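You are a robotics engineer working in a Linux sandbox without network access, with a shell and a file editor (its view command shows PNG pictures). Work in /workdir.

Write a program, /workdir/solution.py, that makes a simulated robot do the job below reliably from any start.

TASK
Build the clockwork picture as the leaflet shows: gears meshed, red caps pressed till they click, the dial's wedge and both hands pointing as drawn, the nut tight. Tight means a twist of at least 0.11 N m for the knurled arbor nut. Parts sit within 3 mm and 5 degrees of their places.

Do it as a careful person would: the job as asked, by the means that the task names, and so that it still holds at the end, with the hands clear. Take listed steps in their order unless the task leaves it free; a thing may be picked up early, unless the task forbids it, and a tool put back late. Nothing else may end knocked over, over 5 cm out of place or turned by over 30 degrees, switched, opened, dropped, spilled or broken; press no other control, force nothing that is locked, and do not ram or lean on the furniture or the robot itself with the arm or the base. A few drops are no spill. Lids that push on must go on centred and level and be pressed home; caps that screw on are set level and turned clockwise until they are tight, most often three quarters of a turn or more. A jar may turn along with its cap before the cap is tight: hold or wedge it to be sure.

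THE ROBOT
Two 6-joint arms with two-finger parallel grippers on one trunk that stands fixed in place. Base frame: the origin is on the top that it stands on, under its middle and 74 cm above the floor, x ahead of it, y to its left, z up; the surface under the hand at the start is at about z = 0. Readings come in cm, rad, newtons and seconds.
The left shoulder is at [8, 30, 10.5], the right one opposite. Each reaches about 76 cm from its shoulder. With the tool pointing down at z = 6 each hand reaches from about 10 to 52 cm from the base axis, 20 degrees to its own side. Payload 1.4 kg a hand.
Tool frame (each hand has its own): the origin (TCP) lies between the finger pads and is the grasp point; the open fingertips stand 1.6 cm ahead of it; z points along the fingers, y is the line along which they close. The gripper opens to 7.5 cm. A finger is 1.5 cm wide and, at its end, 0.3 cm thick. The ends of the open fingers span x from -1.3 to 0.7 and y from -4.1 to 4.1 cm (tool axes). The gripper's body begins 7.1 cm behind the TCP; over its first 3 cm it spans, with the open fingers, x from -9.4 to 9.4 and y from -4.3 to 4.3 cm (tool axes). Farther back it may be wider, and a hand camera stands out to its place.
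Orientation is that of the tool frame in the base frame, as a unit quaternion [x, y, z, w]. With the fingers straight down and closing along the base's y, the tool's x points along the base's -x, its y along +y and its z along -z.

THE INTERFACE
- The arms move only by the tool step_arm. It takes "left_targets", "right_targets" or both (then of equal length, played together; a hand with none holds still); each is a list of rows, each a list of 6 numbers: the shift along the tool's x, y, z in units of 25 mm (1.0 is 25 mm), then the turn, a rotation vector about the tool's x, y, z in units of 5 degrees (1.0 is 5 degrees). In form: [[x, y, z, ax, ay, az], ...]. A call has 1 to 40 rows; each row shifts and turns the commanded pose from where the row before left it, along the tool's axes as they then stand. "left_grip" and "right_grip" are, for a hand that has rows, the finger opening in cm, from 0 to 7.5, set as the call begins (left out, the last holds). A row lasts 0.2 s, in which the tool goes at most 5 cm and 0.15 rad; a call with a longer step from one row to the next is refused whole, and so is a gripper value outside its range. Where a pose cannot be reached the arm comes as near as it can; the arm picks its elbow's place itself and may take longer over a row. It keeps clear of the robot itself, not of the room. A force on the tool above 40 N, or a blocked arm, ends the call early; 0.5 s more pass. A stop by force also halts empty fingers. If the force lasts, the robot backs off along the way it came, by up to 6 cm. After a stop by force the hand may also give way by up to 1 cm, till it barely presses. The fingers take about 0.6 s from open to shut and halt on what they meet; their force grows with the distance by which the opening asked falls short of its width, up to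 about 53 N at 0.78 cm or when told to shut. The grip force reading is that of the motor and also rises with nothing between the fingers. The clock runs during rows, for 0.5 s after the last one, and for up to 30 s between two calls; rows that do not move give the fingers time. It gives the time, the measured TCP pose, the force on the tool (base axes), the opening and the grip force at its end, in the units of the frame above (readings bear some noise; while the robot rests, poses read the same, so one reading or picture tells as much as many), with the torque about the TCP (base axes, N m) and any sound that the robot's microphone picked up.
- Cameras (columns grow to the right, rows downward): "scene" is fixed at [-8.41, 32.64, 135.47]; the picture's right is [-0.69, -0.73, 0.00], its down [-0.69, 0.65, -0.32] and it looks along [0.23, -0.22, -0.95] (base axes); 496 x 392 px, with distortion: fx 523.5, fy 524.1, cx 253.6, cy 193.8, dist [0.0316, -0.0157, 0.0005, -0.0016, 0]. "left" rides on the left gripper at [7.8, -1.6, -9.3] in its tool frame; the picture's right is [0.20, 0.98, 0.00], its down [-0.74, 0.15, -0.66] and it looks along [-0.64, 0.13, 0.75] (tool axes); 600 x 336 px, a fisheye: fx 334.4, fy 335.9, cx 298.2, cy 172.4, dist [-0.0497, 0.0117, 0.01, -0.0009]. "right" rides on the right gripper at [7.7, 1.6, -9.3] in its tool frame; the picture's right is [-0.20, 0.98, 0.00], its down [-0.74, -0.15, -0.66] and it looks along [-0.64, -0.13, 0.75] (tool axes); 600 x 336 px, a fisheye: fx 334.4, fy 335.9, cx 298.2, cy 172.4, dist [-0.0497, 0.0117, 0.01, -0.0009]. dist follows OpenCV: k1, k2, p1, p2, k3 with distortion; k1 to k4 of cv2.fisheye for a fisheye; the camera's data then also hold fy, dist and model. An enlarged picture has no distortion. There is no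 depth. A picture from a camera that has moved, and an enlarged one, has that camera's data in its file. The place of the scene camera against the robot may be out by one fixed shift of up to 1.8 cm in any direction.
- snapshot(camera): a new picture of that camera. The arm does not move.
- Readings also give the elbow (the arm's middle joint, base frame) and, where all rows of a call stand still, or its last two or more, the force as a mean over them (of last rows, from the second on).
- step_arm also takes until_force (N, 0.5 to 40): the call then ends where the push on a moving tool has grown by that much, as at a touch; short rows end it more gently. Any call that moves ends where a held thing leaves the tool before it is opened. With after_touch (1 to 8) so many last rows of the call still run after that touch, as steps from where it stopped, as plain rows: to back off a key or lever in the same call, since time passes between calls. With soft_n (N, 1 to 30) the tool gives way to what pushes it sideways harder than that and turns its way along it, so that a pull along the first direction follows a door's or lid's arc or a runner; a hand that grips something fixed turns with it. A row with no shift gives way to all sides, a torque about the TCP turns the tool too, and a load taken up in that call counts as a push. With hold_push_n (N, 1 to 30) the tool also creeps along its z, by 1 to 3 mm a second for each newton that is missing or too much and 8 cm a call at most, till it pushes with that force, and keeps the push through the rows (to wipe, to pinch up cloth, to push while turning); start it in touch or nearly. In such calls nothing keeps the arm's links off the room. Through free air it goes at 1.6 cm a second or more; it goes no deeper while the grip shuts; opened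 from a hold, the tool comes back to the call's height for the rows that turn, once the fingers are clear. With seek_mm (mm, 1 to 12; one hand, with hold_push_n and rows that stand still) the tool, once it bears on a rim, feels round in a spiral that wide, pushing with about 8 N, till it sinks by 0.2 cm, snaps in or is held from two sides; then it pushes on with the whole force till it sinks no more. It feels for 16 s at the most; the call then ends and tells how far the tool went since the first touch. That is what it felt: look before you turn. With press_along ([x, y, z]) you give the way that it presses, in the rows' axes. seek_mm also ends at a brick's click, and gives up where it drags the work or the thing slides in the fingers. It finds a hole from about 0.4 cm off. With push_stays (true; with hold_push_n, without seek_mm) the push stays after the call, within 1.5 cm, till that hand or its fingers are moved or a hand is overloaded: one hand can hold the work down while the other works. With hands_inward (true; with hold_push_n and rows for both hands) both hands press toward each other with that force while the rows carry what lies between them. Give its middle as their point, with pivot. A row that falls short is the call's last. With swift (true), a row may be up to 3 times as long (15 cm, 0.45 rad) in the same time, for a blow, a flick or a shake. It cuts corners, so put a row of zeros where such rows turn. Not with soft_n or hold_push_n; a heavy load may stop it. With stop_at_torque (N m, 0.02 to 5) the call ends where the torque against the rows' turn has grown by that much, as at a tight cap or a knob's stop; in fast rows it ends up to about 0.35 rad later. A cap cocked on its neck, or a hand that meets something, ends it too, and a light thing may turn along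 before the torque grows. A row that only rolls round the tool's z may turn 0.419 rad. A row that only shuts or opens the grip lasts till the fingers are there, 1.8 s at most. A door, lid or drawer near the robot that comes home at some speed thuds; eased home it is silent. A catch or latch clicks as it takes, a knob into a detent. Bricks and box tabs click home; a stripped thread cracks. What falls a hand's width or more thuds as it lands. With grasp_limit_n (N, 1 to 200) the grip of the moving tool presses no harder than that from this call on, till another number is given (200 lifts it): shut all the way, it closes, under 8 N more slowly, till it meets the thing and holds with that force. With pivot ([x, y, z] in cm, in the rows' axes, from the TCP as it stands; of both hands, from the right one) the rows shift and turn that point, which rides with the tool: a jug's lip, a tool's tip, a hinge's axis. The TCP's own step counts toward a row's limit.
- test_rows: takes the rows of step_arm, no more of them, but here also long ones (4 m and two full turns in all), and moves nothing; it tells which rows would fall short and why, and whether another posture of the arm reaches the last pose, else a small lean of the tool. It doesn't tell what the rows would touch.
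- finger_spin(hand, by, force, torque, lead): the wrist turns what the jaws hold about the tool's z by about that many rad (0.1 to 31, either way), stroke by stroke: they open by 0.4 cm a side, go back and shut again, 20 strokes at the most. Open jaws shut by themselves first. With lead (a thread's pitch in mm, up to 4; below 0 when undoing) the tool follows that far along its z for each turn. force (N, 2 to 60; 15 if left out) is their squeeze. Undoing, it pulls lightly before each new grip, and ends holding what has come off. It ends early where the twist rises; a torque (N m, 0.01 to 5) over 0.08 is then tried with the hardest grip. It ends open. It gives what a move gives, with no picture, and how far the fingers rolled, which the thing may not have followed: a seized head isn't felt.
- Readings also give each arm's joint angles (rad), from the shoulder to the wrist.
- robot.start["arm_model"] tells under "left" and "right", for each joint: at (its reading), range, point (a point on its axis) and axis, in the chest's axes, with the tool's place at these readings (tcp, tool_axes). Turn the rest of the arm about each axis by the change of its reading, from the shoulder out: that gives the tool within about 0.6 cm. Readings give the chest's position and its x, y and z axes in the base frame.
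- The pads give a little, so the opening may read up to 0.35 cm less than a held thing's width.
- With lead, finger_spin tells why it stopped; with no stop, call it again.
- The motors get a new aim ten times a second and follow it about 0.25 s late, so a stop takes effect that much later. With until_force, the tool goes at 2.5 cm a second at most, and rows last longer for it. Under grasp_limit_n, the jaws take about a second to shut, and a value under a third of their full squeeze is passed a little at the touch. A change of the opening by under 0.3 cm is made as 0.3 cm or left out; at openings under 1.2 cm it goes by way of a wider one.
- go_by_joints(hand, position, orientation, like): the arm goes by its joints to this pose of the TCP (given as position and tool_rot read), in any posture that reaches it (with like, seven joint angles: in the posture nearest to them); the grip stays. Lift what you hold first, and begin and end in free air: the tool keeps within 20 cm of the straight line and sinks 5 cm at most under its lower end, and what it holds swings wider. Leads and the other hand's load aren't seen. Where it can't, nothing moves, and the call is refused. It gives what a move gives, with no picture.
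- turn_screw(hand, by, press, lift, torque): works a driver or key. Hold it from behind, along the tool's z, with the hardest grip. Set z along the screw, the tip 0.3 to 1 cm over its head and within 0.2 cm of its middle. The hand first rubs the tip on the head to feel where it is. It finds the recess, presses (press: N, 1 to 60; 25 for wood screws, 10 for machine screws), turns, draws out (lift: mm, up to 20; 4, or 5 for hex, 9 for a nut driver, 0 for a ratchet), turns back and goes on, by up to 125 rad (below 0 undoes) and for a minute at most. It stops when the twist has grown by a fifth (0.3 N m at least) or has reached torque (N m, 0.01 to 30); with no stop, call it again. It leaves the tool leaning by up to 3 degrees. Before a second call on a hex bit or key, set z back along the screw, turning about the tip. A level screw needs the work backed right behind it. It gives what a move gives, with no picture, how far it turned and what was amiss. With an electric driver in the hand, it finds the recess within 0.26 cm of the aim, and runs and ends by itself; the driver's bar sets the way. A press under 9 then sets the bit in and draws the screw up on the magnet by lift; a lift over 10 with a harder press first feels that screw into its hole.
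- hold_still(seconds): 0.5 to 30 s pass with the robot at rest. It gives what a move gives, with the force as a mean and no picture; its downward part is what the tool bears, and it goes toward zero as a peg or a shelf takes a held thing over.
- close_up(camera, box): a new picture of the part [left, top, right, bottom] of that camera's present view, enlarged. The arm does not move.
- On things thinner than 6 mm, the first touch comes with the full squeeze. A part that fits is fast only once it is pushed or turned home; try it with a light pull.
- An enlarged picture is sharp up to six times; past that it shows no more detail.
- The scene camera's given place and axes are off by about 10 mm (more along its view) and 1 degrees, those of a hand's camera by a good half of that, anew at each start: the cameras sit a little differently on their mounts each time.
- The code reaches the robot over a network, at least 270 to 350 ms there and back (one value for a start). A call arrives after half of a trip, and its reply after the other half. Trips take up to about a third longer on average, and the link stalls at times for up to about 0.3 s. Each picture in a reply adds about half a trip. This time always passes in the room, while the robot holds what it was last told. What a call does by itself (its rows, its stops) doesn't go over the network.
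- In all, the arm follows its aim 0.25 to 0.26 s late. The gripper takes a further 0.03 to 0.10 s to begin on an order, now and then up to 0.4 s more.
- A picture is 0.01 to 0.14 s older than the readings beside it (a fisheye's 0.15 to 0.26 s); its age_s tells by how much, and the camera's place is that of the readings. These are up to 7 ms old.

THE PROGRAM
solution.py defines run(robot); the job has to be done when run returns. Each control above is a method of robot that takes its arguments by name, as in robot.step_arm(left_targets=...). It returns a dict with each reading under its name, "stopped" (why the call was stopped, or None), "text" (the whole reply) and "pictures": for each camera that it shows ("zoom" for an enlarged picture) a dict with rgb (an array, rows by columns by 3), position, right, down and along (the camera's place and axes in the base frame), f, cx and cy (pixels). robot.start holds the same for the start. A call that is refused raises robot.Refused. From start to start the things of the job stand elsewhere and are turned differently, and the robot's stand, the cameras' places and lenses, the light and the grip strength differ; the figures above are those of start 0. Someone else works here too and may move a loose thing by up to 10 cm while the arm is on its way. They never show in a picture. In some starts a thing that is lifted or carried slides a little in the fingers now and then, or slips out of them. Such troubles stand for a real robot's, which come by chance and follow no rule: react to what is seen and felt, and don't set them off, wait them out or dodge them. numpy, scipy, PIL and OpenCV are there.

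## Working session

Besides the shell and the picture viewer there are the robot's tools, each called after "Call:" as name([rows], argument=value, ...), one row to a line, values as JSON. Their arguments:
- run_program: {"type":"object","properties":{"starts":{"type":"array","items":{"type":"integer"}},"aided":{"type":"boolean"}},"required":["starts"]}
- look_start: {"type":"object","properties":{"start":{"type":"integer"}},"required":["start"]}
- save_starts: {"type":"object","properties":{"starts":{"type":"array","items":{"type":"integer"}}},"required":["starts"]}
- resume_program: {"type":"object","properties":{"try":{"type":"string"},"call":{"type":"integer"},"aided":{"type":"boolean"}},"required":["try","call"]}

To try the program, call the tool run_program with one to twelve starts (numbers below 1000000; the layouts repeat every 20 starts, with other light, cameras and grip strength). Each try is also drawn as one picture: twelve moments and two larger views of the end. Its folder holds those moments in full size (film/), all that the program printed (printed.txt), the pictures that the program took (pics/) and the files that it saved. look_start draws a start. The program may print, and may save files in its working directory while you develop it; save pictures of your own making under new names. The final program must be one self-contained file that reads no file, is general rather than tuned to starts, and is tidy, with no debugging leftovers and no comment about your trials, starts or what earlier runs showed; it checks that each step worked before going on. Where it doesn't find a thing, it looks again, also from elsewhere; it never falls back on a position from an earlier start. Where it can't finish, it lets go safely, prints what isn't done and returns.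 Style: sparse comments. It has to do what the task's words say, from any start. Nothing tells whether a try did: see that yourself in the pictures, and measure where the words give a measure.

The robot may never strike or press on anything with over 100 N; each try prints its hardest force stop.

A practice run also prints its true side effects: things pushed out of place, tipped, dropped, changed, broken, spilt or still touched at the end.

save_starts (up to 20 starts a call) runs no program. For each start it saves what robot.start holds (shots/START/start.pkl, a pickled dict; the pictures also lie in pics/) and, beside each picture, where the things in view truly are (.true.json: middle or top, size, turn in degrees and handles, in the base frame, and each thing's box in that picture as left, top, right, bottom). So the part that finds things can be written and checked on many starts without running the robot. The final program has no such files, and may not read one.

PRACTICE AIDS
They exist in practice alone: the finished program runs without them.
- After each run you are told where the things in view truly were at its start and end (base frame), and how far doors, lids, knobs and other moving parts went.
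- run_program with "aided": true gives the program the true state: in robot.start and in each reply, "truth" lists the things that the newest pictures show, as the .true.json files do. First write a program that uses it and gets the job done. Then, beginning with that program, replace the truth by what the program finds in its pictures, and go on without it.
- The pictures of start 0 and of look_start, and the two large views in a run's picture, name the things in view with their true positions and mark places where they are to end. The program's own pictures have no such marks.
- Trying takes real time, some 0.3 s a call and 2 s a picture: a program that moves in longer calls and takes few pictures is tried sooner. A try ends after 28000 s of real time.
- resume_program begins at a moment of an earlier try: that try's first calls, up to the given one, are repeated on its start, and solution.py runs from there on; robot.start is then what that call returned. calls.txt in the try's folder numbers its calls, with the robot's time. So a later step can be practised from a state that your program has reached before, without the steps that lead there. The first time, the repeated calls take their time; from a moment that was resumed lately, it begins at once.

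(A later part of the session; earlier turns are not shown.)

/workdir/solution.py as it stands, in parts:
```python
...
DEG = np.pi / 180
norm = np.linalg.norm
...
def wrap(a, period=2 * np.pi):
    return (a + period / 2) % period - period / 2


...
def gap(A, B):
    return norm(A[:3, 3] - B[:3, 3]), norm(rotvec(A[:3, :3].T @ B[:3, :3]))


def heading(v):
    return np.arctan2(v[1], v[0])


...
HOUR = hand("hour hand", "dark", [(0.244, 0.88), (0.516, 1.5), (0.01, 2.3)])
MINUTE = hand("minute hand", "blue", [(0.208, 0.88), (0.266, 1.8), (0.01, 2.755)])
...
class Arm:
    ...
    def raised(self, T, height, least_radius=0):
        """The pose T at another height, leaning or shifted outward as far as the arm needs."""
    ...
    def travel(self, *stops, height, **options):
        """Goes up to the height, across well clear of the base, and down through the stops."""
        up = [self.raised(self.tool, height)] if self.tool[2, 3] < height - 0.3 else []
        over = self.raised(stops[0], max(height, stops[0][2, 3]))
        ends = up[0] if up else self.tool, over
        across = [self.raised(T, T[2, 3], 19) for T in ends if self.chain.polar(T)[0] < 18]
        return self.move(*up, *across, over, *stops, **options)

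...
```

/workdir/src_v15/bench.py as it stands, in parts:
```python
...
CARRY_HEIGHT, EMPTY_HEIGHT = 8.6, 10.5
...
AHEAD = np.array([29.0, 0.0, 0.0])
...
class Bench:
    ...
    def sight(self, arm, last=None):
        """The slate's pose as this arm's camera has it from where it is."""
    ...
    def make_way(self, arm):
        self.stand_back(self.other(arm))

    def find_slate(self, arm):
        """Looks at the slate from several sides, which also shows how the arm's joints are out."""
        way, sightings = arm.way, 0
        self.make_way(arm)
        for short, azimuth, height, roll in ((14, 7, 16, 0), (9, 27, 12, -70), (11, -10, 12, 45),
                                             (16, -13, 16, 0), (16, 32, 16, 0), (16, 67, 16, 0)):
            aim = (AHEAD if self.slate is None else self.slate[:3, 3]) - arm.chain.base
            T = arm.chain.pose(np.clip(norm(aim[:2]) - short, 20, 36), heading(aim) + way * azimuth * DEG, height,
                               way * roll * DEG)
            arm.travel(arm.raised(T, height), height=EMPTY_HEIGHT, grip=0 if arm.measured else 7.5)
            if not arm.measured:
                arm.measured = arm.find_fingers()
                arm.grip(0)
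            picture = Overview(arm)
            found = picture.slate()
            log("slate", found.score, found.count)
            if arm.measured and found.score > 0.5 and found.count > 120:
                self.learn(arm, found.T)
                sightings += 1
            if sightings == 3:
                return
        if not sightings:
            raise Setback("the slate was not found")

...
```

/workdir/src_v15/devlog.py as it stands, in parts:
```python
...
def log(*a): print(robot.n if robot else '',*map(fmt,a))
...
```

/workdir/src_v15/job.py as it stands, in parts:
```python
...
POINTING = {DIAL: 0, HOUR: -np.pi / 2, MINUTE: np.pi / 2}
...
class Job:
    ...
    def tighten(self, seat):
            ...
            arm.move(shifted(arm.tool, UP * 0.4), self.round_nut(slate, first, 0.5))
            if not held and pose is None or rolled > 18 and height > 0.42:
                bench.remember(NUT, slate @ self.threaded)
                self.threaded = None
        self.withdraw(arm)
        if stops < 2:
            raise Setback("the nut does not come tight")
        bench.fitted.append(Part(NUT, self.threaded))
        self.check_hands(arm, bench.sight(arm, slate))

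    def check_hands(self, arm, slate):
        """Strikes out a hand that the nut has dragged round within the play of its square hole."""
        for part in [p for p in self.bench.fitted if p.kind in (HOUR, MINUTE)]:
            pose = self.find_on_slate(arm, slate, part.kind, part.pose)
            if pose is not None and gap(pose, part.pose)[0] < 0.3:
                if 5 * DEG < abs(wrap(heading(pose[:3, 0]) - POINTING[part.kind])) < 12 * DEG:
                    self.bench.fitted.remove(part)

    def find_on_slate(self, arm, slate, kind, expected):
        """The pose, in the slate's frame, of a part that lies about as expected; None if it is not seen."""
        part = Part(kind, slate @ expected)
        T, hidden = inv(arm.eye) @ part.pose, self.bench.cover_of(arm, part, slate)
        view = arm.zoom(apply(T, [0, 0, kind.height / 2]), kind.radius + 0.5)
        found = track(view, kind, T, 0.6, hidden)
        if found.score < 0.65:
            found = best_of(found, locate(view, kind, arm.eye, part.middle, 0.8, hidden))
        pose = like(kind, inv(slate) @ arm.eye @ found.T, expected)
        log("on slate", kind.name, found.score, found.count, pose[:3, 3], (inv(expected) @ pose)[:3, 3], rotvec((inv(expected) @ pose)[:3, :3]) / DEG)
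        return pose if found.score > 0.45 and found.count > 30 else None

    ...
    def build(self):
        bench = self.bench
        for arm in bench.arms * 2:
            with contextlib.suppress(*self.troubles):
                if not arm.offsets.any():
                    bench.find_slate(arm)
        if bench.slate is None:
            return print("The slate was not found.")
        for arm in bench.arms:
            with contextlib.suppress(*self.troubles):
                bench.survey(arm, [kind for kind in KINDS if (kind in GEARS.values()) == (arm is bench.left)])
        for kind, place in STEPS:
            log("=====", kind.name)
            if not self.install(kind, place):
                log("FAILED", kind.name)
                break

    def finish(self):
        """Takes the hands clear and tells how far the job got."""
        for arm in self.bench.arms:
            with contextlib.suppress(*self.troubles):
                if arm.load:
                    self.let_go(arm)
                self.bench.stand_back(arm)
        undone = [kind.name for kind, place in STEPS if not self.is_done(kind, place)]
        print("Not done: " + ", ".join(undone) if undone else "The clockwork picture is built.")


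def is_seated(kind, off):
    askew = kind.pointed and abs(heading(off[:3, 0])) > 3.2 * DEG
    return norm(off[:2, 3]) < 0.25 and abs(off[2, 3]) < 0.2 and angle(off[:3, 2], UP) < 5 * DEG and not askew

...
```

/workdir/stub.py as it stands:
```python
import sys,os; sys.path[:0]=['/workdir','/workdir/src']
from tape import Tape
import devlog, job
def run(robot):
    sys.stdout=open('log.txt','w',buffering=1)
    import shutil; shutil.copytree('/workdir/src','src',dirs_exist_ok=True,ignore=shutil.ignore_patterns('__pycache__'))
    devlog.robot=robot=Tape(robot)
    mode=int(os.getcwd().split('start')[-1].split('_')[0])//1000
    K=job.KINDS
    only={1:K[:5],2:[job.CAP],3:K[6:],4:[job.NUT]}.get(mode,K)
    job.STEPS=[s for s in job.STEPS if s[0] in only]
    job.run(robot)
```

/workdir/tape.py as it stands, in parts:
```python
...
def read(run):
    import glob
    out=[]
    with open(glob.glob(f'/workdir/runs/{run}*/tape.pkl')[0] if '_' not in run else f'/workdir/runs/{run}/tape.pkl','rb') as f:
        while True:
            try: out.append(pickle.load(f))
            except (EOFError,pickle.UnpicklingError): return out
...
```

View /workdir/v/last.png

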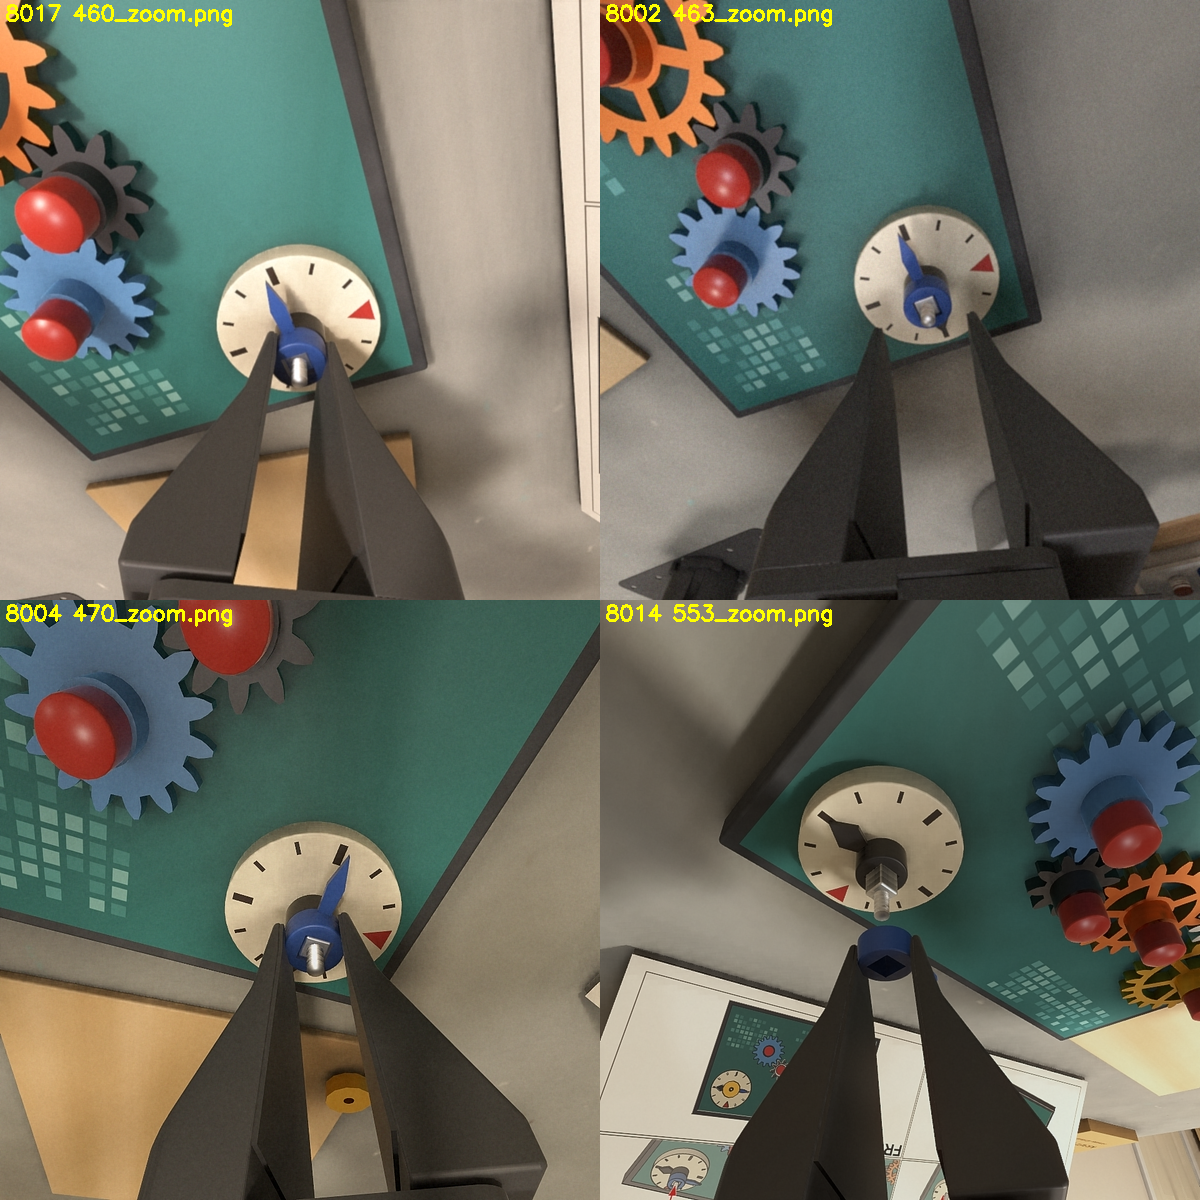

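```bash
cd /workdir && python - <<'EOF'
def sub(p,*pairs):
    s=open(p).read()
    for a,b in pairs:
        assert a in s,(p,a)
        s=s.replace(a,b)
    open(p,'w').write(s)
s=open('src/job.py').read()
a=s.index('        self.check_hands(arm, bench.sight'); b=s.index('    def find_on_slate')
s=s[:a]+'\n'+s[b:]
open('src/job.py','w').write(s)
sub('src/job.py',
('''                log("FAILED", kind.name)
                break
''','''                log("FAILED", kind.name)
                return
        with contextlib.suppress(*self.troubles):
            self.review()

    def review(self):
        """Looks over the finished picture; the nut may have dragged a hand round within the play of its hole."""
        bench = self.bench
        arm = min(bench.arms, key=lambda a: norm(bench.slate[:3, 3] - a.chain.base))
        bench.face_slate(arm, 13, 0, 15, 0, grip=0)
        slate = bench.sight(arm)
        for part in [p for p in bench.fitted if p.kind in (HOUR, MINUTE)]:
            pose = self.find_on_slate(arm, slate, part.kind, part.pose)
            if pose is not None and gap(pose, part.pose)[0] < 0.4:
                if 5 * DEG < abs(wrap(heading(pose[:3, 0]) - POINTING[part.kind])) < 12 * DEG:
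                    bench.fitted.remove(part)
'''))
sub('src/bench.py',
('''    def find_slate(self, arm):
        """Looks at the slate from several sides, which also shows how the arm's joints are out."""
        way, sightings = arm.way, 0
        self.make_way(arm)
        for short, azimuth, height, roll in ((14, 7, 16, 0), (9, 27, 12, -70), (11, -10, 12, 45),
                                             (16, -13, 16, 0), (16, 32, 16, 0), (16, 67, 16, 0)):
            aim = (AHEAD if self.slate is None else self.slate[:3, 3]) - arm.chain.base
            T = arm.chain.pose(np.clip(norm(aim[:2]) - short, 20, 36), heading(aim) + way * azimuth * DEG, height,
                               way * roll * DEG)
            arm.travel(arm.raised(T, height), height=EMPTY_HEIGHT, grip=0 if arm.measured else 7.5)
''','''    def face_slate(self, arm, short, azimuth, height, roll, grip):
        """Brings a hand toward the slate, short of its middle and off to one side."""
        self.make_way(arm)
        aim = (AHEAD if self.slate is None else self.slate[:3, 3]) - arm.chain.base
        T = arm.chain.pose(np.clip(norm(aim[:2]) - short, 20, 36), heading(aim) + arm.way * azimuth * DEG, height,
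                           arm.way * roll * DEG)
        arm.travel(arm.raised(T, height), height=EMPTY_HEIGHT, grip=grip)

    def find_slate(self, arm):
        """Looks at the slate from several sides, which also shows how the arm's joints are out."""
        sightings = 0
        for station in ((14, 7, 16, 0), (9, 27, 12, -70), (11, -10, 12, 45),
                        (16, -13, 16, 0), (16, 32, 16, 0), (16, 67, 16, 0)):
            self.face_slate(arm, *station, grip=0 if arm.measured else 7.5)
'''))
EOF
sed -n '/def tighten/,/def find_on_slate/p' src/job.py | tail -9; cp stub.py solution.py; rm -rf runs/00[0-9]_* runs/01[0-5]_*
```

```text
            if not held and pose is None or rolled > 18 and height > 0.42:
                bench.remember(NUT, slate @ self.threaded)
                self.threaded = None
        self.withdraw(arm)
        if stops < 2:
            raise Setback("the nut does not come tight")
        bench.fitted.append(Part(NUT, self.threaded))

    def find_on_slate(self, arm, slate, kind, expected):
```

Call:
run_program(starts=[8014,8010,8018,8005,8007,8008,8009,8011,8012,8013,8015,8034], aided=true)

```text
start 8014: the program ran to its end; ended at 1348 s after 694 calls; force stops 0; side effects: none; picture: runs/021_start8014/film.png
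truly, at the start (base frame, cm): painted slate with axles middle [35.0, 16.3, 2.6], turned -92.0 degrees; brass gear wheel middle [39.1, 54.9, 1.4], turned 71.0 degrees; silver gear wheel middle [12.6, 44.3, 0.8], turned 85.0 degrees; copper gear wheel middle [39.3, 37.0, 1.4], turned -90.0 degrees; black gear wheel middle [41.8, 44.3, 1.4], turned 115.0 degrees; blue gear wheel middle [28.9, 48.1, 1.4], turned 5.0 degrees; clock dial middle [38.5, -6.5, 1.1], turned 180.0 degrees; black hour hand middle [32.8, -13.4, 1.1], turned 72.0 degrees; blue minute hand middle [40.8, -17.9, 1.1], turned -90.0 degrees; red axle cap middle [28.1, -24.1, 1.3], turned 128.0 degrees; red axle cap middle [27.0, -18.9, 1.3], turned -8.0 degrees; red axle cap middle [28.1, 0.5, 0.7], turned -94.0 degrees; red axle cap middle [45.4, -6.7, 0.7], turned 129.0 degrees; red axle cap middle [43.0, -12.6, 1.3], turned 56.0 degrees; knurled arbor nut middle [44.8, -23.6, 0.9], turned -99.0 degrees; napkin middle [30.0, -40.3, 2.0], its own corners [[29.1, -31.5, 0.1], [27.7, -38.5, 0.6], [29.0, -50.7, 0.1], [38.1, -34.4, 0.1]], 24% lying open
truly, at the end (base frame, cm): painted slate with axles middle [35.0, 16.3, 2.6], turned -92.0 degrees; brass gear wheel middle [34.0, 25.3, 2.5], turned -26.0 degrees; silver gear wheel middle [31.0, 21.2, 2.5], turned 63.0 degrees; copper gear wheel middle [33.8, 17.6, 2.5], turned -118.0 degrees; black gear wheel middle [35.1, 13.6, 2.5], turned -40.0 degrees; blue gear wheel middle [32.5, 10.9, 2.5], turned -52.0 degrees; clock dial middle [39.0, 7.0, 2.0], turned -91.0 degrees; black hour hand middle [39.0, 6.2, 2.9], turned 178.0 degrees; blue minute hand middle [39.1, 7.9, 3.8], turned -2.0 degrees; red axle cap middle [35.1, 13.6, 4.0], turned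 -130.0 degrees; red axle cap middle [32.5, 10.9, 4.0], turned -48.0 degrees; red axle cap middle [34.0, 25.3, 4.0], turned 165.0 degrees; red axle cap middle [30.9, 21.2, 4.0], turned 111.0 degrees; knurled arbor nut middle [39.0, 7.0, 4.9], turned -131.0 degrees; napkin middle [30.0, -40.3, 2.0], its own corners [[29.1, -31.5, 0.1], [27.7, -38.5, 0.6], [29.0, -50.7, 0.1], [38.1, -34.4, 0.1]], 24% lying open; gear wheel board middle [34.5, 44.5, 0.3], turned -90.0 degrees

start 8010: the program ran to its end; ended at 1156 s after 590 calls; force stops 0; side effects: none; picture: runs/021_start8010/film.png
truly, at the start (base frame, cm): painted slate with axles middle [31.4, 12.8, 2.6], turned 6.0 degrees; brass gear wheel middle [39.2, 47.3, 1.4], turned -92.0 degrees; silver gear wheel middle [30.3, 39.4, 1.4], turned -48.0 degrees; copper gear wheel middle [39.2, 30.2, 1.4], turned -92.0 degrees; black gear wheel middle [41.1, 39.6, 1.4], turned -9.0 degrees; clock dial middle [36.2, -11.2, 1.1], turned 99.0 degrees; black hour hand middle [28.0, -15.7, 1.1], turned 110.0 degrees; blue minute hand middle [26.3, -6.9, 1.0], turned 178.0 degrees; red axle cap middle [29.8, -27.8, 1.3], turned -172.0 degrees; red axle cap middle [47.1, -18.7, 0.8], turned -63.0 degrees; red axle cap middle [23.7, -15.8, 0.7], turned -72.0 degrees; red axle cap middle [25.6, -12.0, 1.3], turned 154.0 degrees; red axle cap middle [25.5, -28.0, 1.3], turned 130.0 degrees; knurled arbor nut middle [32.0, -32.5, 1.0], turned 157.0 degrees; clock parts board middle [34.5, -19.5, 0.3], turned -90.0 degrees; gear wheel board middle [34.6, 40.0, 0.3], turned -92.0 degrees
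truly, at the end (base frame, cm): painted slate with axles middle [31.4, 12.8, 2.6], turned 6.0 degrees; brass gear wheel middle [22.5, 10.7, 2.5], turned -158.0 degrees; silver gear wheel middle [27.1, 8.2, 2.5], turned -107.0 degrees; copper gear wheel middle [30.2, 11.5, 2.5], turned -122.0 degrees; black gear wheel middle [34.1, 13.3, 2.5], turned -51.0 degrees; blue gear wheel middle [37.0, 11.0, 2.5], turned -123.0 degrees; clock dial middle [40.1, 18.0, 2.0], turned 6.0 degrees; black hour hand middle [40.8, 18.1, 2.9], turned -86.0 degrees; blue minute hand middle [39.2, 18.0, 3.8], turned 96.0 degrees; red axle cap middle [30.2, 11.4, 4.0], turned 25.0 degrees; red axle cap middle [37.1, 11.1, 4.0], turned -4.0 degrees; red axle cap middle [27.1, 8.2, 4.0], turned 123.0 degrees; red axle cap middle [22.6, 10.7, 4.0], turned 100.0 degrees; red axle cap middle [34.0, 13.3, 4.0], turned -86.0 degrees; knurled arbor nut middle [40.1, 18.0, 4.9], turned -19.0 degrees; napkin middle [30.0, -45.2, 1.9], its own corners [[28.6, -35.2, 0.1], [27.7, -43.5, 0.6], [29.0, -55.7, 0.1], [38.1, -39.4, 0.1]], 24% lying open

start 8018: the program ran to its end; ended at 1154 s after 581 calls; force stops 0; side effects: none; picture: runs/021_start8018/film.png
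truly, at the start (base frame, cm): painted slate with axles middle [30.8, 10.4, 2.6], turned -92.0 degrees; brass gear wheel middle [29.7, 49.8, 1.4], turned 91.0 degrees; silver gear wheel middle [24.3, 39.0, 1.4], turned -90.0 degrees; copper gear wheel middle [29.2, 31.6, 1.4], turned 119.0 degrees; black gear wheel middle [39.7, 44.0, 1.2], turned 143.0 degrees; blue gear wheel middle [17.0, 44.6, 0.8], turned 174.0 degrees; clock dial middle [38.5, -8.9, 1.1], turned 133.0 degrees; black hour hand middle [25.8, -6.4, 0.8], turned 87.0 degrees; blue minute hand middle [28.6, -11.1, 1.1], turned 118.0 degrees; red axle cap middle [36.9, -28.6, 1.3], turned 75.0 degrees; red axle cap middle [19.2, -20.9, 0.9], turned 68.0 degrees; red axle cap middle [19.3, -16.2, 1.0], turned 58.0 degrees; red axle cap middle [18.7, -33.2, 0.7], turned 58.0 degrees; knurled arbor nut middle [20.6, -6.3, 0.9], turned -105.0 degrees; gear wheel board middle [29.5, 39.5, 0.3], turned -90.0 degrees; clock parts board middle [29.5, -19.5, 0.3], turned -90.0 degrees
truly, at the end (base frame, cm): painted slate with axles middle [30.9, 10.4, 2.6], turned -92.0 degrees; brass gear wheel middle [29.9, 19.4, 2.5], turned 23.0 degrees; silver gear wheel middle [26.9, 15.3, 2.5], turned 126.0 degrees; copper gear wheel middle [29.7, 11.8, 2.5], turned 80.0 degrees; black gear wheel middle [31.0, 7.7, 2.5], turned 177.0 degrees; blue gear wheel middle [28.4, 5.0, 2.5], turned -5.0 degrees; clock dial middle [35.0, 1.1, 2.0], turned -91.0 degrees; black hour hand middle [34.9, 0.3, 2.9], turned 178.0 degrees; blue minute hand middle [34.9, 2.0, 3.8], turned -2.0 degrees; red axle cap middle [29.7, 11.7, 4.0], turned -116.0 degrees; red axle cap middle [26.9, 15.3, 4.0], turned -72.0 degrees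; red axle cap middle [28.4, 5.0, 4.0], turned -144.0 degrees; red axle cap middle [29.9, 19.4, 4.0], turned 38.0 degrees; red axle cap middle [31.0, 7.7, 4.0], turned 99.0 degrees; knurled arbor nut middle [34.9, 1.1, 4.9], turned -148.0 degrees; gear wheel board middle [29.5, 39.5, 0.3], turned -90.0 degrees

start 8005: the program ran to its end; ended at 958 s after 511 calls; force stops 0; side effects: none; picture: runs/021_start8005/film.png
truly, at the start (base frame, cm): painted slate with axles middle [26.6, 0.8, 2.6], turned -173.0 degrees; brass gear wheel middle [45.5, 41.6, 1.2], turned -142.0 degrees; silver gear wheel middle [21.4, 38.2, 0.8], turned 74.0 degrees; copper gear wheel middle [31.4, 21.6, 1.3], turned 15.0 degrees; black gear wheel middle [36.1, 47.7, 1.2], turned -34.0 degrees; blue gear wheel middle [29.5, 34.0, 1.4], turned -178.0 degrees; clock dial middle [35.9, -16.1, 1.1], turned 59.0 degrees; black hour hand middle [28.7, -28.6, 1.1], turned 165.0 degrees; blue minute hand middle [39.7, -24.3, 1.1], turned 49.0 degrees; red axle cap middle [24.3, -16.1, 1.0], turned -141.0 degrees; red axle cap middle [44.8, -24.3, 0.7], turned -106.0 degrees; red axle cap middle [40.2, -35.3, 1.3], turned 55.0 degrees; red axle cap middle [45.2, -14.4, 0.7], turned -97.0 degrees; red axle cap middle [36.7, -40.8, 0.8], turned -13.0 degrees; knurled arbor nut middle [33.0, -32.9, 1.2], turned -144.0 degrees; clock parts board middle [34.5, -24.5, 0.3], turned -90.0 degrees
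truly, at the end (base frame, cm): painted slate with axles middle [26.6, 0.8, 2.6], turned -173.0 degrees; brass gear wheel middle [35.4, 3.0, 2.5], turned 155.0 degrees; silver gear wheel middle [30.8, 5.5, 2.5], turned -49.0 degrees; copper gear wheel middle [27.8, 2.2, 2.5], turned 42.0 degrees; black gear wheel middle [24.0, 0.2, 2.5], turned -125.0 degrees; blue gear wheel middle [20.9, 2.4, 2.5], turned 109.0 degrees; clock dial middle [18.0, -4.6, 2.0], turned -173.0 degrees; black hour hand middle [17.3, -4.7, 2.9], turned 97.0 degrees; blue minute hand middle [18.9, -4.5, 3.8], turned -84.0 degrees; red axle cap middle [30.8, 5.5, 4.0], turned -125.0 degrees; red axle cap middle [27.7, 2.1, 4.0], turned 32.0 degrees; red axle cap middle [24.0, 0.2, 4.0], turned 180.0 degrees; red axle cap middle [35.4, 3.0, 4.0], turned -72.0 degrees; red axle cap middle [20.9, 2.4, 4.0], turned -4.0 degrees; knurled arbor nut middle [18.0, -4.6, 4.9], turned -87.0 degrees; gear wheel board middle [34.5, 34.5, 0.3], turned -90.0 degrees

start 8007: the program ran to its end; ended at 1200 s after 599 calls; force stops 0; side effects: none; picture: runs/021_start8007/film.png
truly, at the start (base frame, cm): painted slate with axles middle [34.8, 16.2, 2.6], turned -90.0 degrees; brass gear wheel middle [41.0, 52.3, 1.4], turned -176.0 degrees; silver gear wheel middle [21.5, 46.4, 0.8], turned -86.0 degrees; copper gear wheel middle [43.7, 36.0, 1.4], turned -91.0 degrees; black gear wheel middle [28.4, 56.8, 1.4], turned -111.0 degrees; blue gear wheel middle [29.0, 47.9, 1.4], turned 39.0 degrees; clock dial middle [23.8, -25.9, 0.9], turned -106.0 degrees; black hour hand middle [24.1, -10.4, 0.8], turned 148.0 degrees; blue minute hand middle [45.9, -12.6, 0.5],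 turned -89.0 degrees; red axle cap middle [35.8, -27.9, 0.9], turned -110.0 degrees; red axle cap middle [40.1, -17.2, 1.3], turned -108.0 degrees; red axle cap middle [43.3, -26.7, 1.3], turned -160.0 degrees; red axle cap middle [23.9, -16.7, 0.7], turned 47.0 degrees; red axle cap middle [36.4, -19.5, 1.3], turned 117.0 degrees; knurled arbor nut middle [26.0, -5.8, 1.2], turned 76.0 degrees; napkin middle [30.0, -40.3, 2.0], its own corners [[29.1, -31.5, 0.1], [27.7, -38.5, 0.6], [29.0, -50.7, 0.1], [38.1, -34.4, 0.1]], 24% lying open
truly, at the end (base frame, cm): painted slate with axles middle [34.8, 16.2, 2.6], turned -90.0 degrees; brass gear wheel middle [33.6, 25.2, 2.5], turned 90.0 degrees; silver gear wheel middle [30.7, 21.0, 2.5], turned -82.0 degrees; copper gear wheel middle [33.6, 17.5, 2.5], turned 162.0 degrees; black gear wheel middle [35.1, 13.5, 2.5], turned 145.0 degrees; blue gear wheel middle [32.6, 10.7, 2.5], turned -27.0 degrees; clock dial middle [39.2, 7.0, 2.0], turned -90.0 degrees; black hour hand middle [39.2, 6.3, 2.9], turned -180.0 degrees; blue minute hand middle [39.2, 7.9, 3.8], turned 0.0 degrees; red axle cap middle [32.6, 10.7, 4.0], turned 32.0 degrees; red axle cap middle [33.6, 25.2, 4.0], turned 15.0 degrees; red axle cap middle [35.1, 13.5, 4.0], turned -114.0 degrees; red axle cap middle [30.7, 20.9, 4.0], turned -155.0 degrees; red axle cap middle [33.6, 17.5, 4.0], turned -116.0 degrees; knurled arbor nut middle [39.2, 7.0, 4.9], turned 26.0 degrees; napkin middle [30.0, -40.3, 2.0], its own corners [[29.1, -31.5, 0.1], [27.7, -38.5, 0.6], [29.0, -50.7, 0.1], [38.1, -34.4, 0.1]], 24% lying open

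start 8008: the program ran to its end; ended at 940 s after 488 calls; force stops 0; side effects: none; picture: runs/021_start8008/film.png
truly, at the start (base frame, cm): painted slate with axles middle [34.5, 5.0, 2.6], turned -90.0 degrees; brass gear wheel middle [43.2, 42.0, 1.4], turned 177.0 degrees; silver gear wheel middle [26.3, 35.5, 1.4], turned -19.0 degrees; copper gear wheel middle [42.7, 24.8, 1.4], turned 148.0 degrees; black gear wheel middle [23.8, 29.0, 1.1], turned -124.0 degrees; blue gear wheel middle [24.1, 43.0, 1.2], turned 121.0 degrees; clock dial middle [42.7, -24.4, 1.1], turned -58.0 degrees; black hour hand middle [27.9, -16.5, 1.1], turned 4.0 degrees; blue minute hand middle [35.5, -30.2, 1.1], turned -166.0 degrees; red axle cap middle [45.3, -11.0, 0.7], turned 158.0 degrees; red axle cap middle [36.6, -36.8, 1.3], turned 4.0 degrees; red axle cap middle [30.0, -31.6, 1.3], turned 82.0 degrees; red axle cap middle [31.7, -21.2, 1.3], turned -152.0 degrees; red axle cap middle [35.2, -16.1, 1.3], turned -68.0 degrees; knurled arbor nut middle [28.0, -38.3, 1.2], turned -117.0 degrees; gear wheel board middle [34.5, 34.5, 0.3], turned -90.0 degrees
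truly, at the end (base frame, cm): painted slate with axles middle [34.5, 5.0, 2.6], turned -90.0 degrees; brass gear wheel middle [33.3, 14.0, 2.5], turned 140.0 degrees; silver gear wheel middle [30.4, 9.8, 2.5], turned -86.0 degrees; copper gear wheel middle [33.3, 6.4, 2.5], turned -176.0 degrees; black gear wheel middle [34.7, 2.4, 2.5], turned -115.0 degrees; blue gear wheel middle [32.2, -0.5, 2.5], turned -22.0 degrees; clock dial middle [38.8, -4.2, 2.0], turned -90.0 degrees; black hour hand middle [38.8, -4.9, 2.9], turned 180.0 degrees; blue minute hand middle [38.8, -3.3, 3.8], turned 0.0 degrees; red axle cap middle [32.2, -0.5, 4.0], turned 69.0 degrees; red axle cap middle [34.7, 2.4, 4.0], turned -170.0 degrees; red axle cap middle [33.3, 6.3, 4.0], turned 76.0 degrees; knurled arbor nut middle [38.8, -4.2, 4.9], turned -101.0 degrees; gear wheel board middle [34.5, 34.5, 0.3], turned -90.0 degrees; clock parts board middle [33.9, -27.4, 0.3], turned -86.0 degrees; napkin middle [30.0, -50.3, 2.0], its own corners [[29.0, -41.3, 0.1], [27.7, -48.5, 0.6], [29.0, -60.7, 0.1], [38.1, -44.4, 0.1]], 24% lying open

start 8009: the program ran to its end; ended at 723 s after 480 calls; force stops 0; side effects: none; picture: runs/021_start8009/film.png
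truly, at the start (base frame, cm): painted slate with axles middle [31.5, 6.5, 2.6], turned -175.0 degrees; brass gear wheel middle [41.1, 41.4, 1.4], turned -123.0 degrees; silver gear wheel middle [29.3, 34.0, 1.4], turned -90.0 degrees; copper gear wheel middle [35.6, 26.1, 1.4], turned 167.0 degrees; black gear wheel middle [29.0, 46.5, 1.4], turned -47.0 degrees; blue gear wheel middle [12.6, 40.6, 0.8], turned -3.0 degrees; clock dial middle [30.3, -17.2, 1.1], turned 81.0 degrees; black hour hand middle [36.2, -27.9, 1.1], turned -35.0 degrees; blue minute hand middle [42.9, -27.0, 1.1], turned -119.0 degrees; red axle cap middle [39.1, -22.7, 1.3], turned -131.0 degrees; red axle cap middle [36.9, -10.8, 0.7], turned 175.0 degrees; red axle cap middle [35.7, -37.8, 1.3], turned 144.0 degrees; red axle cap middle [44.6, -12.8, 1.0], turned 172.0 degrees; red axle cap middle [40.8, -15.1, 1.3], turned -20.0 degrees; knurled arbor nut middle [30.9, -30.8, 1.2], turned 69.0 degrees; gear wheel board middle [34.5, 34.5, 0.3], turned -90.0 degrees
truly, at the end (base frame, cm): painted slate with axles middle [31.5, 6.5, 2.6], turned -175.0 degrees; brass gear wheel middle [40.3, 8.5, 2.5], turned 120.0 degrees; silver gear wheel middle [35.9, 11.1, 2.5], turned -138.0 degrees; copper gear wheel middle [32.7, 7.8, 2.5], turned 138.0 degrees; black gear wheel middle [28.8, 6.0, 2.5], turned -51.0 degrees; blue gear wheel middle [25.8, 8.3, 2.5], turned -159.0 degrees; clock dial middle [30.3, -17.1, 1.1], turned 82.0 degrees; black hour hand middle [36.2, -27.8, 1.1], turned -35.0 degrees; blue minute hand middle [42.9, -26.8, 1.1], turned -119.0 degrees; red axle cap middle [32.7, 7.8, 4.0], turned 177.0 degrees; red axle cap middle [40.3, 8.5, 4.0], turned -54.0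 degrees; red axle cap middle [28.8, 6.0, 4.0], turned 156.0 degrees; red axle cap middle [17.8, -11.7, 0.8], turned 85.0 degrees; red axle cap middle [35.9, 11.0, 4.0], turned 107.0 degrees; knurled arbor nut middle [30.9, -30.6, 1.2], turned 70.0 degrees; gear wheel board middle [34.5, 34.5, 0.3], turned -90.0 degrees

start 8011: the program ran to its end; ended at 950 s after 488 calls; force stops 0; side effects: none; picture: runs/021_start8011/film.png
truly, at the start (base frame, cm): painted slate with axles middle [34.5, 5.0, 2.6], turned -90.0 degrees; brass gear wheel middle [43.2, 43.9, 1.4], turned -63.0 degrees; silver gear wheel middle [32.3, 38.2, 1.4], turned 20.0 degrees; copper gear wheel middle [27.5, 25.6, 1.4], turned 139.0 degrees; black gear wheel middle [27.5, 48.2, 1.1], turned -138.0 degrees; blue gear wheel middle [16.6, 39.9, 0.8], turned 115.0 degrees; clock dial middle [33.7, -17.2, 1.1], turned 28.0 degrees; black hour hand middle [33.4, -25.8, 1.1], turned 143.0 degrees; blue minute hand middle [24.2, -17.2, 0.9], turned -166.0 degrees; red axle cap middle [27.1, -11.0, 0.7], turned -54.0 degrees; red axle cap middle [26.6, -27.3, 1.3], turned -73.0 degrees; red axle cap middle [25.9, -29.8, 1.3], turned -131.0 degrees; red axle cap middle [38.4, -31.2, 1.3], turned -139.0 degrees; red axle cap middle [26.3, -37.2, 1.3], turned 97.0 degrees; knurled arbor nut middle [32.8, -32.4, 1.2], turned -26.0 degrees; clock parts board middle [34.8, -26.8, 0.3], turned -86.0 degrees
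truly, at the end (base frame, cm): painted slate with axles middle [34.5, 5.0, 2.6], turned -90.0 degrees; brass gear wheel middle [33.3, 14.0, 2.5], turned -73.0 degrees; silver gear wheel middle [30.4, 9.8, 2.5], turned -24.0 degrees; copper gear wheel middle [33.3, 6.3, 2.5], turned 104.0 degrees; black gear wheel middle [34.8, 2.3, 2.5], turned -149.0 degrees; blue gear wheel middle [32.2, -0.4, 2.5], turned 95.0 degrees; clock dial middle [38.8, -4.2, 2.0], turned -90.0 degrees; black hour hand middle [38.8, -4.8, 2.9], turned -180.0 degrees; blue minute hand middle [38.8, -3.3, 3.8], turned 0.0 degrees; red axle cap middle [33.3, 14.0, 4.0], turned -87.0 degrees; red axle cap middle [30.4, 9.8, 4.0], turned 165.0 degrees; red axle cap middle [33.3, 6.3, 4.0], turned 36.0 degrees; red axle cap middle [34.7, 2.4, 4.0], turned -101.0 degrees; red axle cap middle [32.2, -0.4, 4.0], turned 168.0 degrees; knurled arbor nut middle [38.8, -4.2, 4.9], turned -69.0 degrees; gear wheel board middle [34.5, 34.5, 0.3], turned -90.0 degrees

start 8012: the program ran to its end; ended at 1016 s after 531 calls; force stops 0; side effects: none; picture: runs/021_start8012/film.png
truly, at the start (base frame, cm): painted slate with axles middle [34.2, 6.2, 2.6], turned -93.0 degrees; brass gear wheel middle [44.5, 45.0, 1.4], turned 29.0 degrees; silver gear wheel middle [30.4, 34.1, 1.4], turned -89.0 degrees; copper gear wheel middle [42.8, 33.8, 1.4], turned 170.0 degrees; black gear wheel middle [31.9, 47.0, 1.4], turned -114.0 degrees; blue gear wheel middle [16.8, 40.9, 0.8], turned 166.0 degrees; clock dial middle [45.4, -19.4, 0.9], turned -157.0 degrees; black hour hand middle [37.9, -12.7, 1.1], turned -73.0 degrees; blue minute hand middle [46.0, -36.0, 0.5],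 turned -65.0 degrees; red axle cap middle [25.7, -37.9, 0.7], turned 97.0 degrees; red axle cap middle [34.0, -18.8, 1.3], turned 172.0 degrees; red axle cap middle [25.8, -24.3, 1.3], turned 51.0 degrees; red axle cap middle [25.7, -30.2, 1.3], turned -43.0 degrees; red axle cap middle [28.9, -10.9, 1.3], turned -162.0 degrees; knurled arbor nut middle [32.3, -25.1, 1.2], turned 32.0 degrees; gear wheel board middle [35.6, 34.7, 0.3], turned -89.0 degrees
truly, at the end (base frame, cm): painted slate with axles middle [34.2, 6.2, 2.6], turned -93.0 degrees; brass gear wheel middle [33.5, 15.3, 2.5], turned -77.0 degrees; silver gear wheel middle [30.3, 11.2, 2.5], turned -148.0 degrees; copper gear wheel middle [33.0, 7.6, 2.5], turned 40.0 degrees; black gear wheel middle [34.2, 3.6, 2.5], turned 173.0 degrees; blue gear wheel middle [31.5, 0.9, 2.5], turned 141.0 degrees; clock dial middle [37.9, -3.2, 2.0], turned -93.0 degrees; black hour hand middle [37.9, -3.9, 2.9], turned 176.0 degrees; blue minute hand middle [38.0, -2.3, 3.8], turned -4.0 degrees; red axle cap middle [31.5, 0.9, 4.0], turned -136.0 degrees; red axle cap middle [30.3, 11.2, 4.0], turned 27.0 degrees; red axle cap middle [33.0, 7.6, 4.0], turned -127.0 degrees; red axle cap middle [34.2, 3.5, 4.0], turned -40.0 degrees; knurled arbor nut middle [37.9, -3.2, 4.9], turned 8.0 degrees; gear wheel board middle [35.6, 34.7, 0.3], turned -89.0 degrees; napkin middle [30.0, -50.2, 2.0], its own corners [[28.9, -41.1, 0.1], [27.7, -48.5, 0.6], [29.0, -60.7, 0.1], [38.1, -44.4, 0.1]], 24% lying open

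start 8013: the program ran to its end; ended at 1439 s after 844 calls; force stops 0; side effects: none; picture: runs/021_start8013/film.png
truly, at the start (base frame, cm): painted slate with axles middle [32.2, 1.7, 2.6], turned -17.0 degrees; brass gear wheel middle [40.4, 45.5, 1.4], turned -3.0 degrees; silver gear wheel middle [30.8, 43.2, 1.4], turned 180.0 degrees; copper gear wheel middle [26.3, 32.9, 1.4], turned -102.0 degrees; black gear wheel middle [39.4, 33.5, 1.4], turned 100.0 degrees; blue gear wheel middle [22.3, 41.2, 0.8], turned 164.0 degrees; clock dial middle [28.3, -22.6, 1.1], turned -87.0 degrees; black hour hand middle [33.0, -35.1, 1.1], turned 141.0 degrees; blue minute hand middle [37.2, -17.2, 1.1], turned -150.0 degrees; red axle cap middle [23.9, -31.5, 0.7], turned 6.0 degrees; red axle cap middle [34.1, -23.9, 1.3], turned 42.0 degrees; red axle cap middle [45.2, -23.3, 0.7], turned 65.0 degrees; red axle cap middle [39.6, -34.7, 1.3], turned 12.0 degrees; red axle cap middle [25.0, -36.5, 1.3], turned 11.0 degrees; knurled arbor nut middle [30.3, -15.3, 1.2], turned -109.0 degrees; gear wheel board middle [34.5, 34.5, 0.3], turned -90.0 degrees
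truly, at the end (base frame, cm): painted slate with axles middle [32.1, 1.8, 2.6], turned -17.0 degrees; brass gear wheel middle [23.2, 3.3, 2.5], turned -82.0 degrees; silver gear wheel middle [26.3, -0.8, 2.5], turned 108.0 degrees; copper gear wheel middle [30.5, 1.0, 2.5], turned -165.0 degrees; black gear wheel middle [34.7, 1.2, 2.5], turned 35.0 degrees; blue gear wheel middle [36.7, -2.1, 2.5], turned -72.0 degrees; clock dial middle [42.1, 3.2, 2.0], turned -17.0 degrees; black hour hand middle [42.8, 3.0, 2.9], turned -107.0 degrees; blue minute hand middle [41.3, 3.4, 3.8], turned 73.0 degrees; red axle cap middle [30.5, 1.0, 4.0], turned 113.0 degrees; red axle cap middle [34.7, 1.2, 4.0], turned -178.0 degrees; red axle cap middle [36.7, -2.0, 4.0], turned 63.0 degrees; knurled arbor nut middle [42.2, 3.2, 4.9], turned 58.0 degrees; gear wheel board middle [34.5, 34.5, 0.3], turned -90.0 degrees; napkin middle [29.9, -50.2, 1.9], its own corners [[28.7, -41.1, 0.1], [27.7, -48.5, 0.6], [29.0, -60.7, 0.1], [38.1, -44.4, 0.1]], 24% lying open; clock parts board middle [34.7, -24.4, 0.3], turned -90.0 degrees

start 8015: the program ran to its end; ended at 1268 s after 697 calls; force stops 0; side effects: none; picture: runs/021_start8015/film.png
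truly, at the start (base frame, cm): painted slate with axles middle [35.3, 6.7, 2.6], turned -89.0 degrees; brass gear wheel middle [42.8, 46.0, 1.4], turned 92.0 degrees; silver gear wheel middle [24.6, 34.5, 1.3], turned 175.0 degrees; copper gear wheel middle [43.7, 33.4, 1.4], turned -12.0 degrees; black gear wheel middle [31.6, 25.9, 1.4], turned -89.0 degrees; blue gear wheel middle [16.4, 42.3, 0.8], turned -12.0 degrees; clock dial middle [36.3, -12.9, 1.1], turned -86.0 degrees; black hour hand middle [23.5, -29.3, 0.5], turned 38.0 degrees; blue minute hand middle [28.2, -22.0, 1.1], turned -23.0 degrees; red axle cap middle [33.1, -32.1, 1.3], turned 74.0 degrees; red axle cap middle [43.6, -20.5, 1.3], turned -158.0 degrees; red axle cap middle [29.0, -34.5, 1.3], turned 155.0 degrees; red axle cap middle [25.7, -12.4, 1.3], turned -72.0 degrees; red axle cap middle [31.8, -20.5, 1.3], turned 92.0 degrees; knurled arbor nut middle [33.0, -26.1, 1.2], turned 17.0 degrees; gear wheel board middle [34.5, 34.5, 0.3], turned -90.0 degrees
truly, at the end (base frame, cm): painted slate with axles middle [35.3, 6.7, 2.6], turned -89.0 degrees; brass gear wheel middle [33.9, 15.7, 2.5], turned -24.0 degrees; silver gear wheel middle [31.0, 11.4, 2.5], turned -174.0 degrees; copper gear wheel middle [34.1, 8.0, 2.5], turned -135.0 degrees; black gear wheel middle [35.5, 4.1, 2.5], turned -148.0 degrees; blue gear wheel middle [33.1, 1.2, 2.5], turned -47.0 degrees; clock dial middle [39.7, -2.4, 2.0], turned -89.0 degrees; black hour hand middle [39.7, -3.1, 2.9], turned -180.0 degrees; blue minute hand middle [39.7, -1.5, 3.8], turned 0.0 degrees; red axle cap middle [34.0, 8.0, 4.0], turned -26.0 degrees; red axle cap middle [33.1, 1.2, 4.0], turned 112.0 degrees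; red axle cap middle [35.5, 4.0, 4.0], turned -58.0 degrees; red axle cap middle [33.9, 15.7, 4.0], turned 90.0 degrees; red axle cap middle [31.0, 11.4, 4.0], turned 168.0 degrees; knurled arbor nut middle [39.8, -2.4, 4.9], turned -53.0 degrees; gear wheel board middle [34.5, 34.5, 0.3], turned -90.0 degrees

start 8034: the program ran to its end; ended at 1289 s after 391 calls; force stops 0; side effects: none; picture: runs/021_start8034/film.png
truly, at the start (base frame, cm): painted slate with axles middle [35.0, 16.3, 2.6], turned -92.0 degrees; brass gear wheel middle [39.1, 54.9, 1.4], turned 71.0 degrees; silver gear wheel middle [12.6, 44.3, 0.8], turned 85.0 degrees; copper gear wheel middle [39.3, 37.0, 1.4], turned -90.0 degrees; black gear wheel middle [41.8, 44.3, 1.4], turned 115.0 degrees; blue gear wheel middle [28.9, 48.1, 1.4], turned 5.0 degrees; clock dial middle [38.5, -6.5, 1.1], turned 180.0 degrees; black hour hand middle [32.8, -13.4, 1.1], turned 72.0 degrees; blue minute hand middle [40.8, -17.9, 1.1], turned -90.0 degrees; red axle cap middle [28.1, -24.1, 1.3], turned 128.0 degrees; red axle cap middle [27.0, -18.9, 1.3], turned -8.0 degrees; red axle cap middle [28.1, 0.5, 0.7], turned -94.0 degrees; red axle cap middle [45.4, -6.7, 0.7], turned 129.0 degrees; red axle cap middle [43.0, -12.6, 1.3], turned 56.0 degrees; knurled arbor nut middle [44.8, -23.6, 0.9], turned -99.0 degrees; napkin middle [30.0, -40.3, 2.0], its own corners [[29.1, -31.5, 0.1], [27.7, -38.5, 0.6], [29.0, -50.7, 0.1], [38.1, -34.4, 0.1]], 24% lying open
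truly, at the end (base frame, cm): painted slate with axles middle [35.0, 16.3, 2.6], turned -92.0 degrees; brass gear wheel middle [34.0, 25.3, 2.5], turned -26.0 degrees; silver gear wheel middle [30.9, 21.1, 2.5], turned 64.0 degrees; copper gear wheel middle [33.8, 17.6, 2.5], turned -118.0 degrees; black gear wheel middle [35.1, 13.6, 2.5], turned -6.0 degrees; blue gear wheel middle [32.5, 10.8, 2.5], turned -74.0 degrees; clock dial middle [38.5, -6.5, 1.1], turned 180.0 degrees; black hour hand middle [32.8, -13.4, 1.1], turned 72.0 degrees; blue minute hand middle [40.8, -17.9, 1.1], turned -90.0 degrees; red axle cap middle [28.1, -24.1, 1.3], turned 128.0 degrees; red axle cap middle [27.0, -18.9, 1.3], turned -8.0 degrees; red axle cap middle [28.1, 0.5, 0.7], turned -94.0 degrees; red axle cap middle [45.4, -6.7, 0.7], turned 129.0 degrees; red axle cap middle [43.0, -12.6, 1.3], turned 56.0 degrees; knurled arbor nut middle [44.8, -23.6, 0.9], turned -99.0 degrees; napkin middle [30.0, -40.3, 2.0], its own corners [[29.1, -31.5, 0.1], [27.7, -38.5, 0.6], [29.0, -50.7, 0.1], [38.1, -34.4, 0.1]], 24% lying open
```

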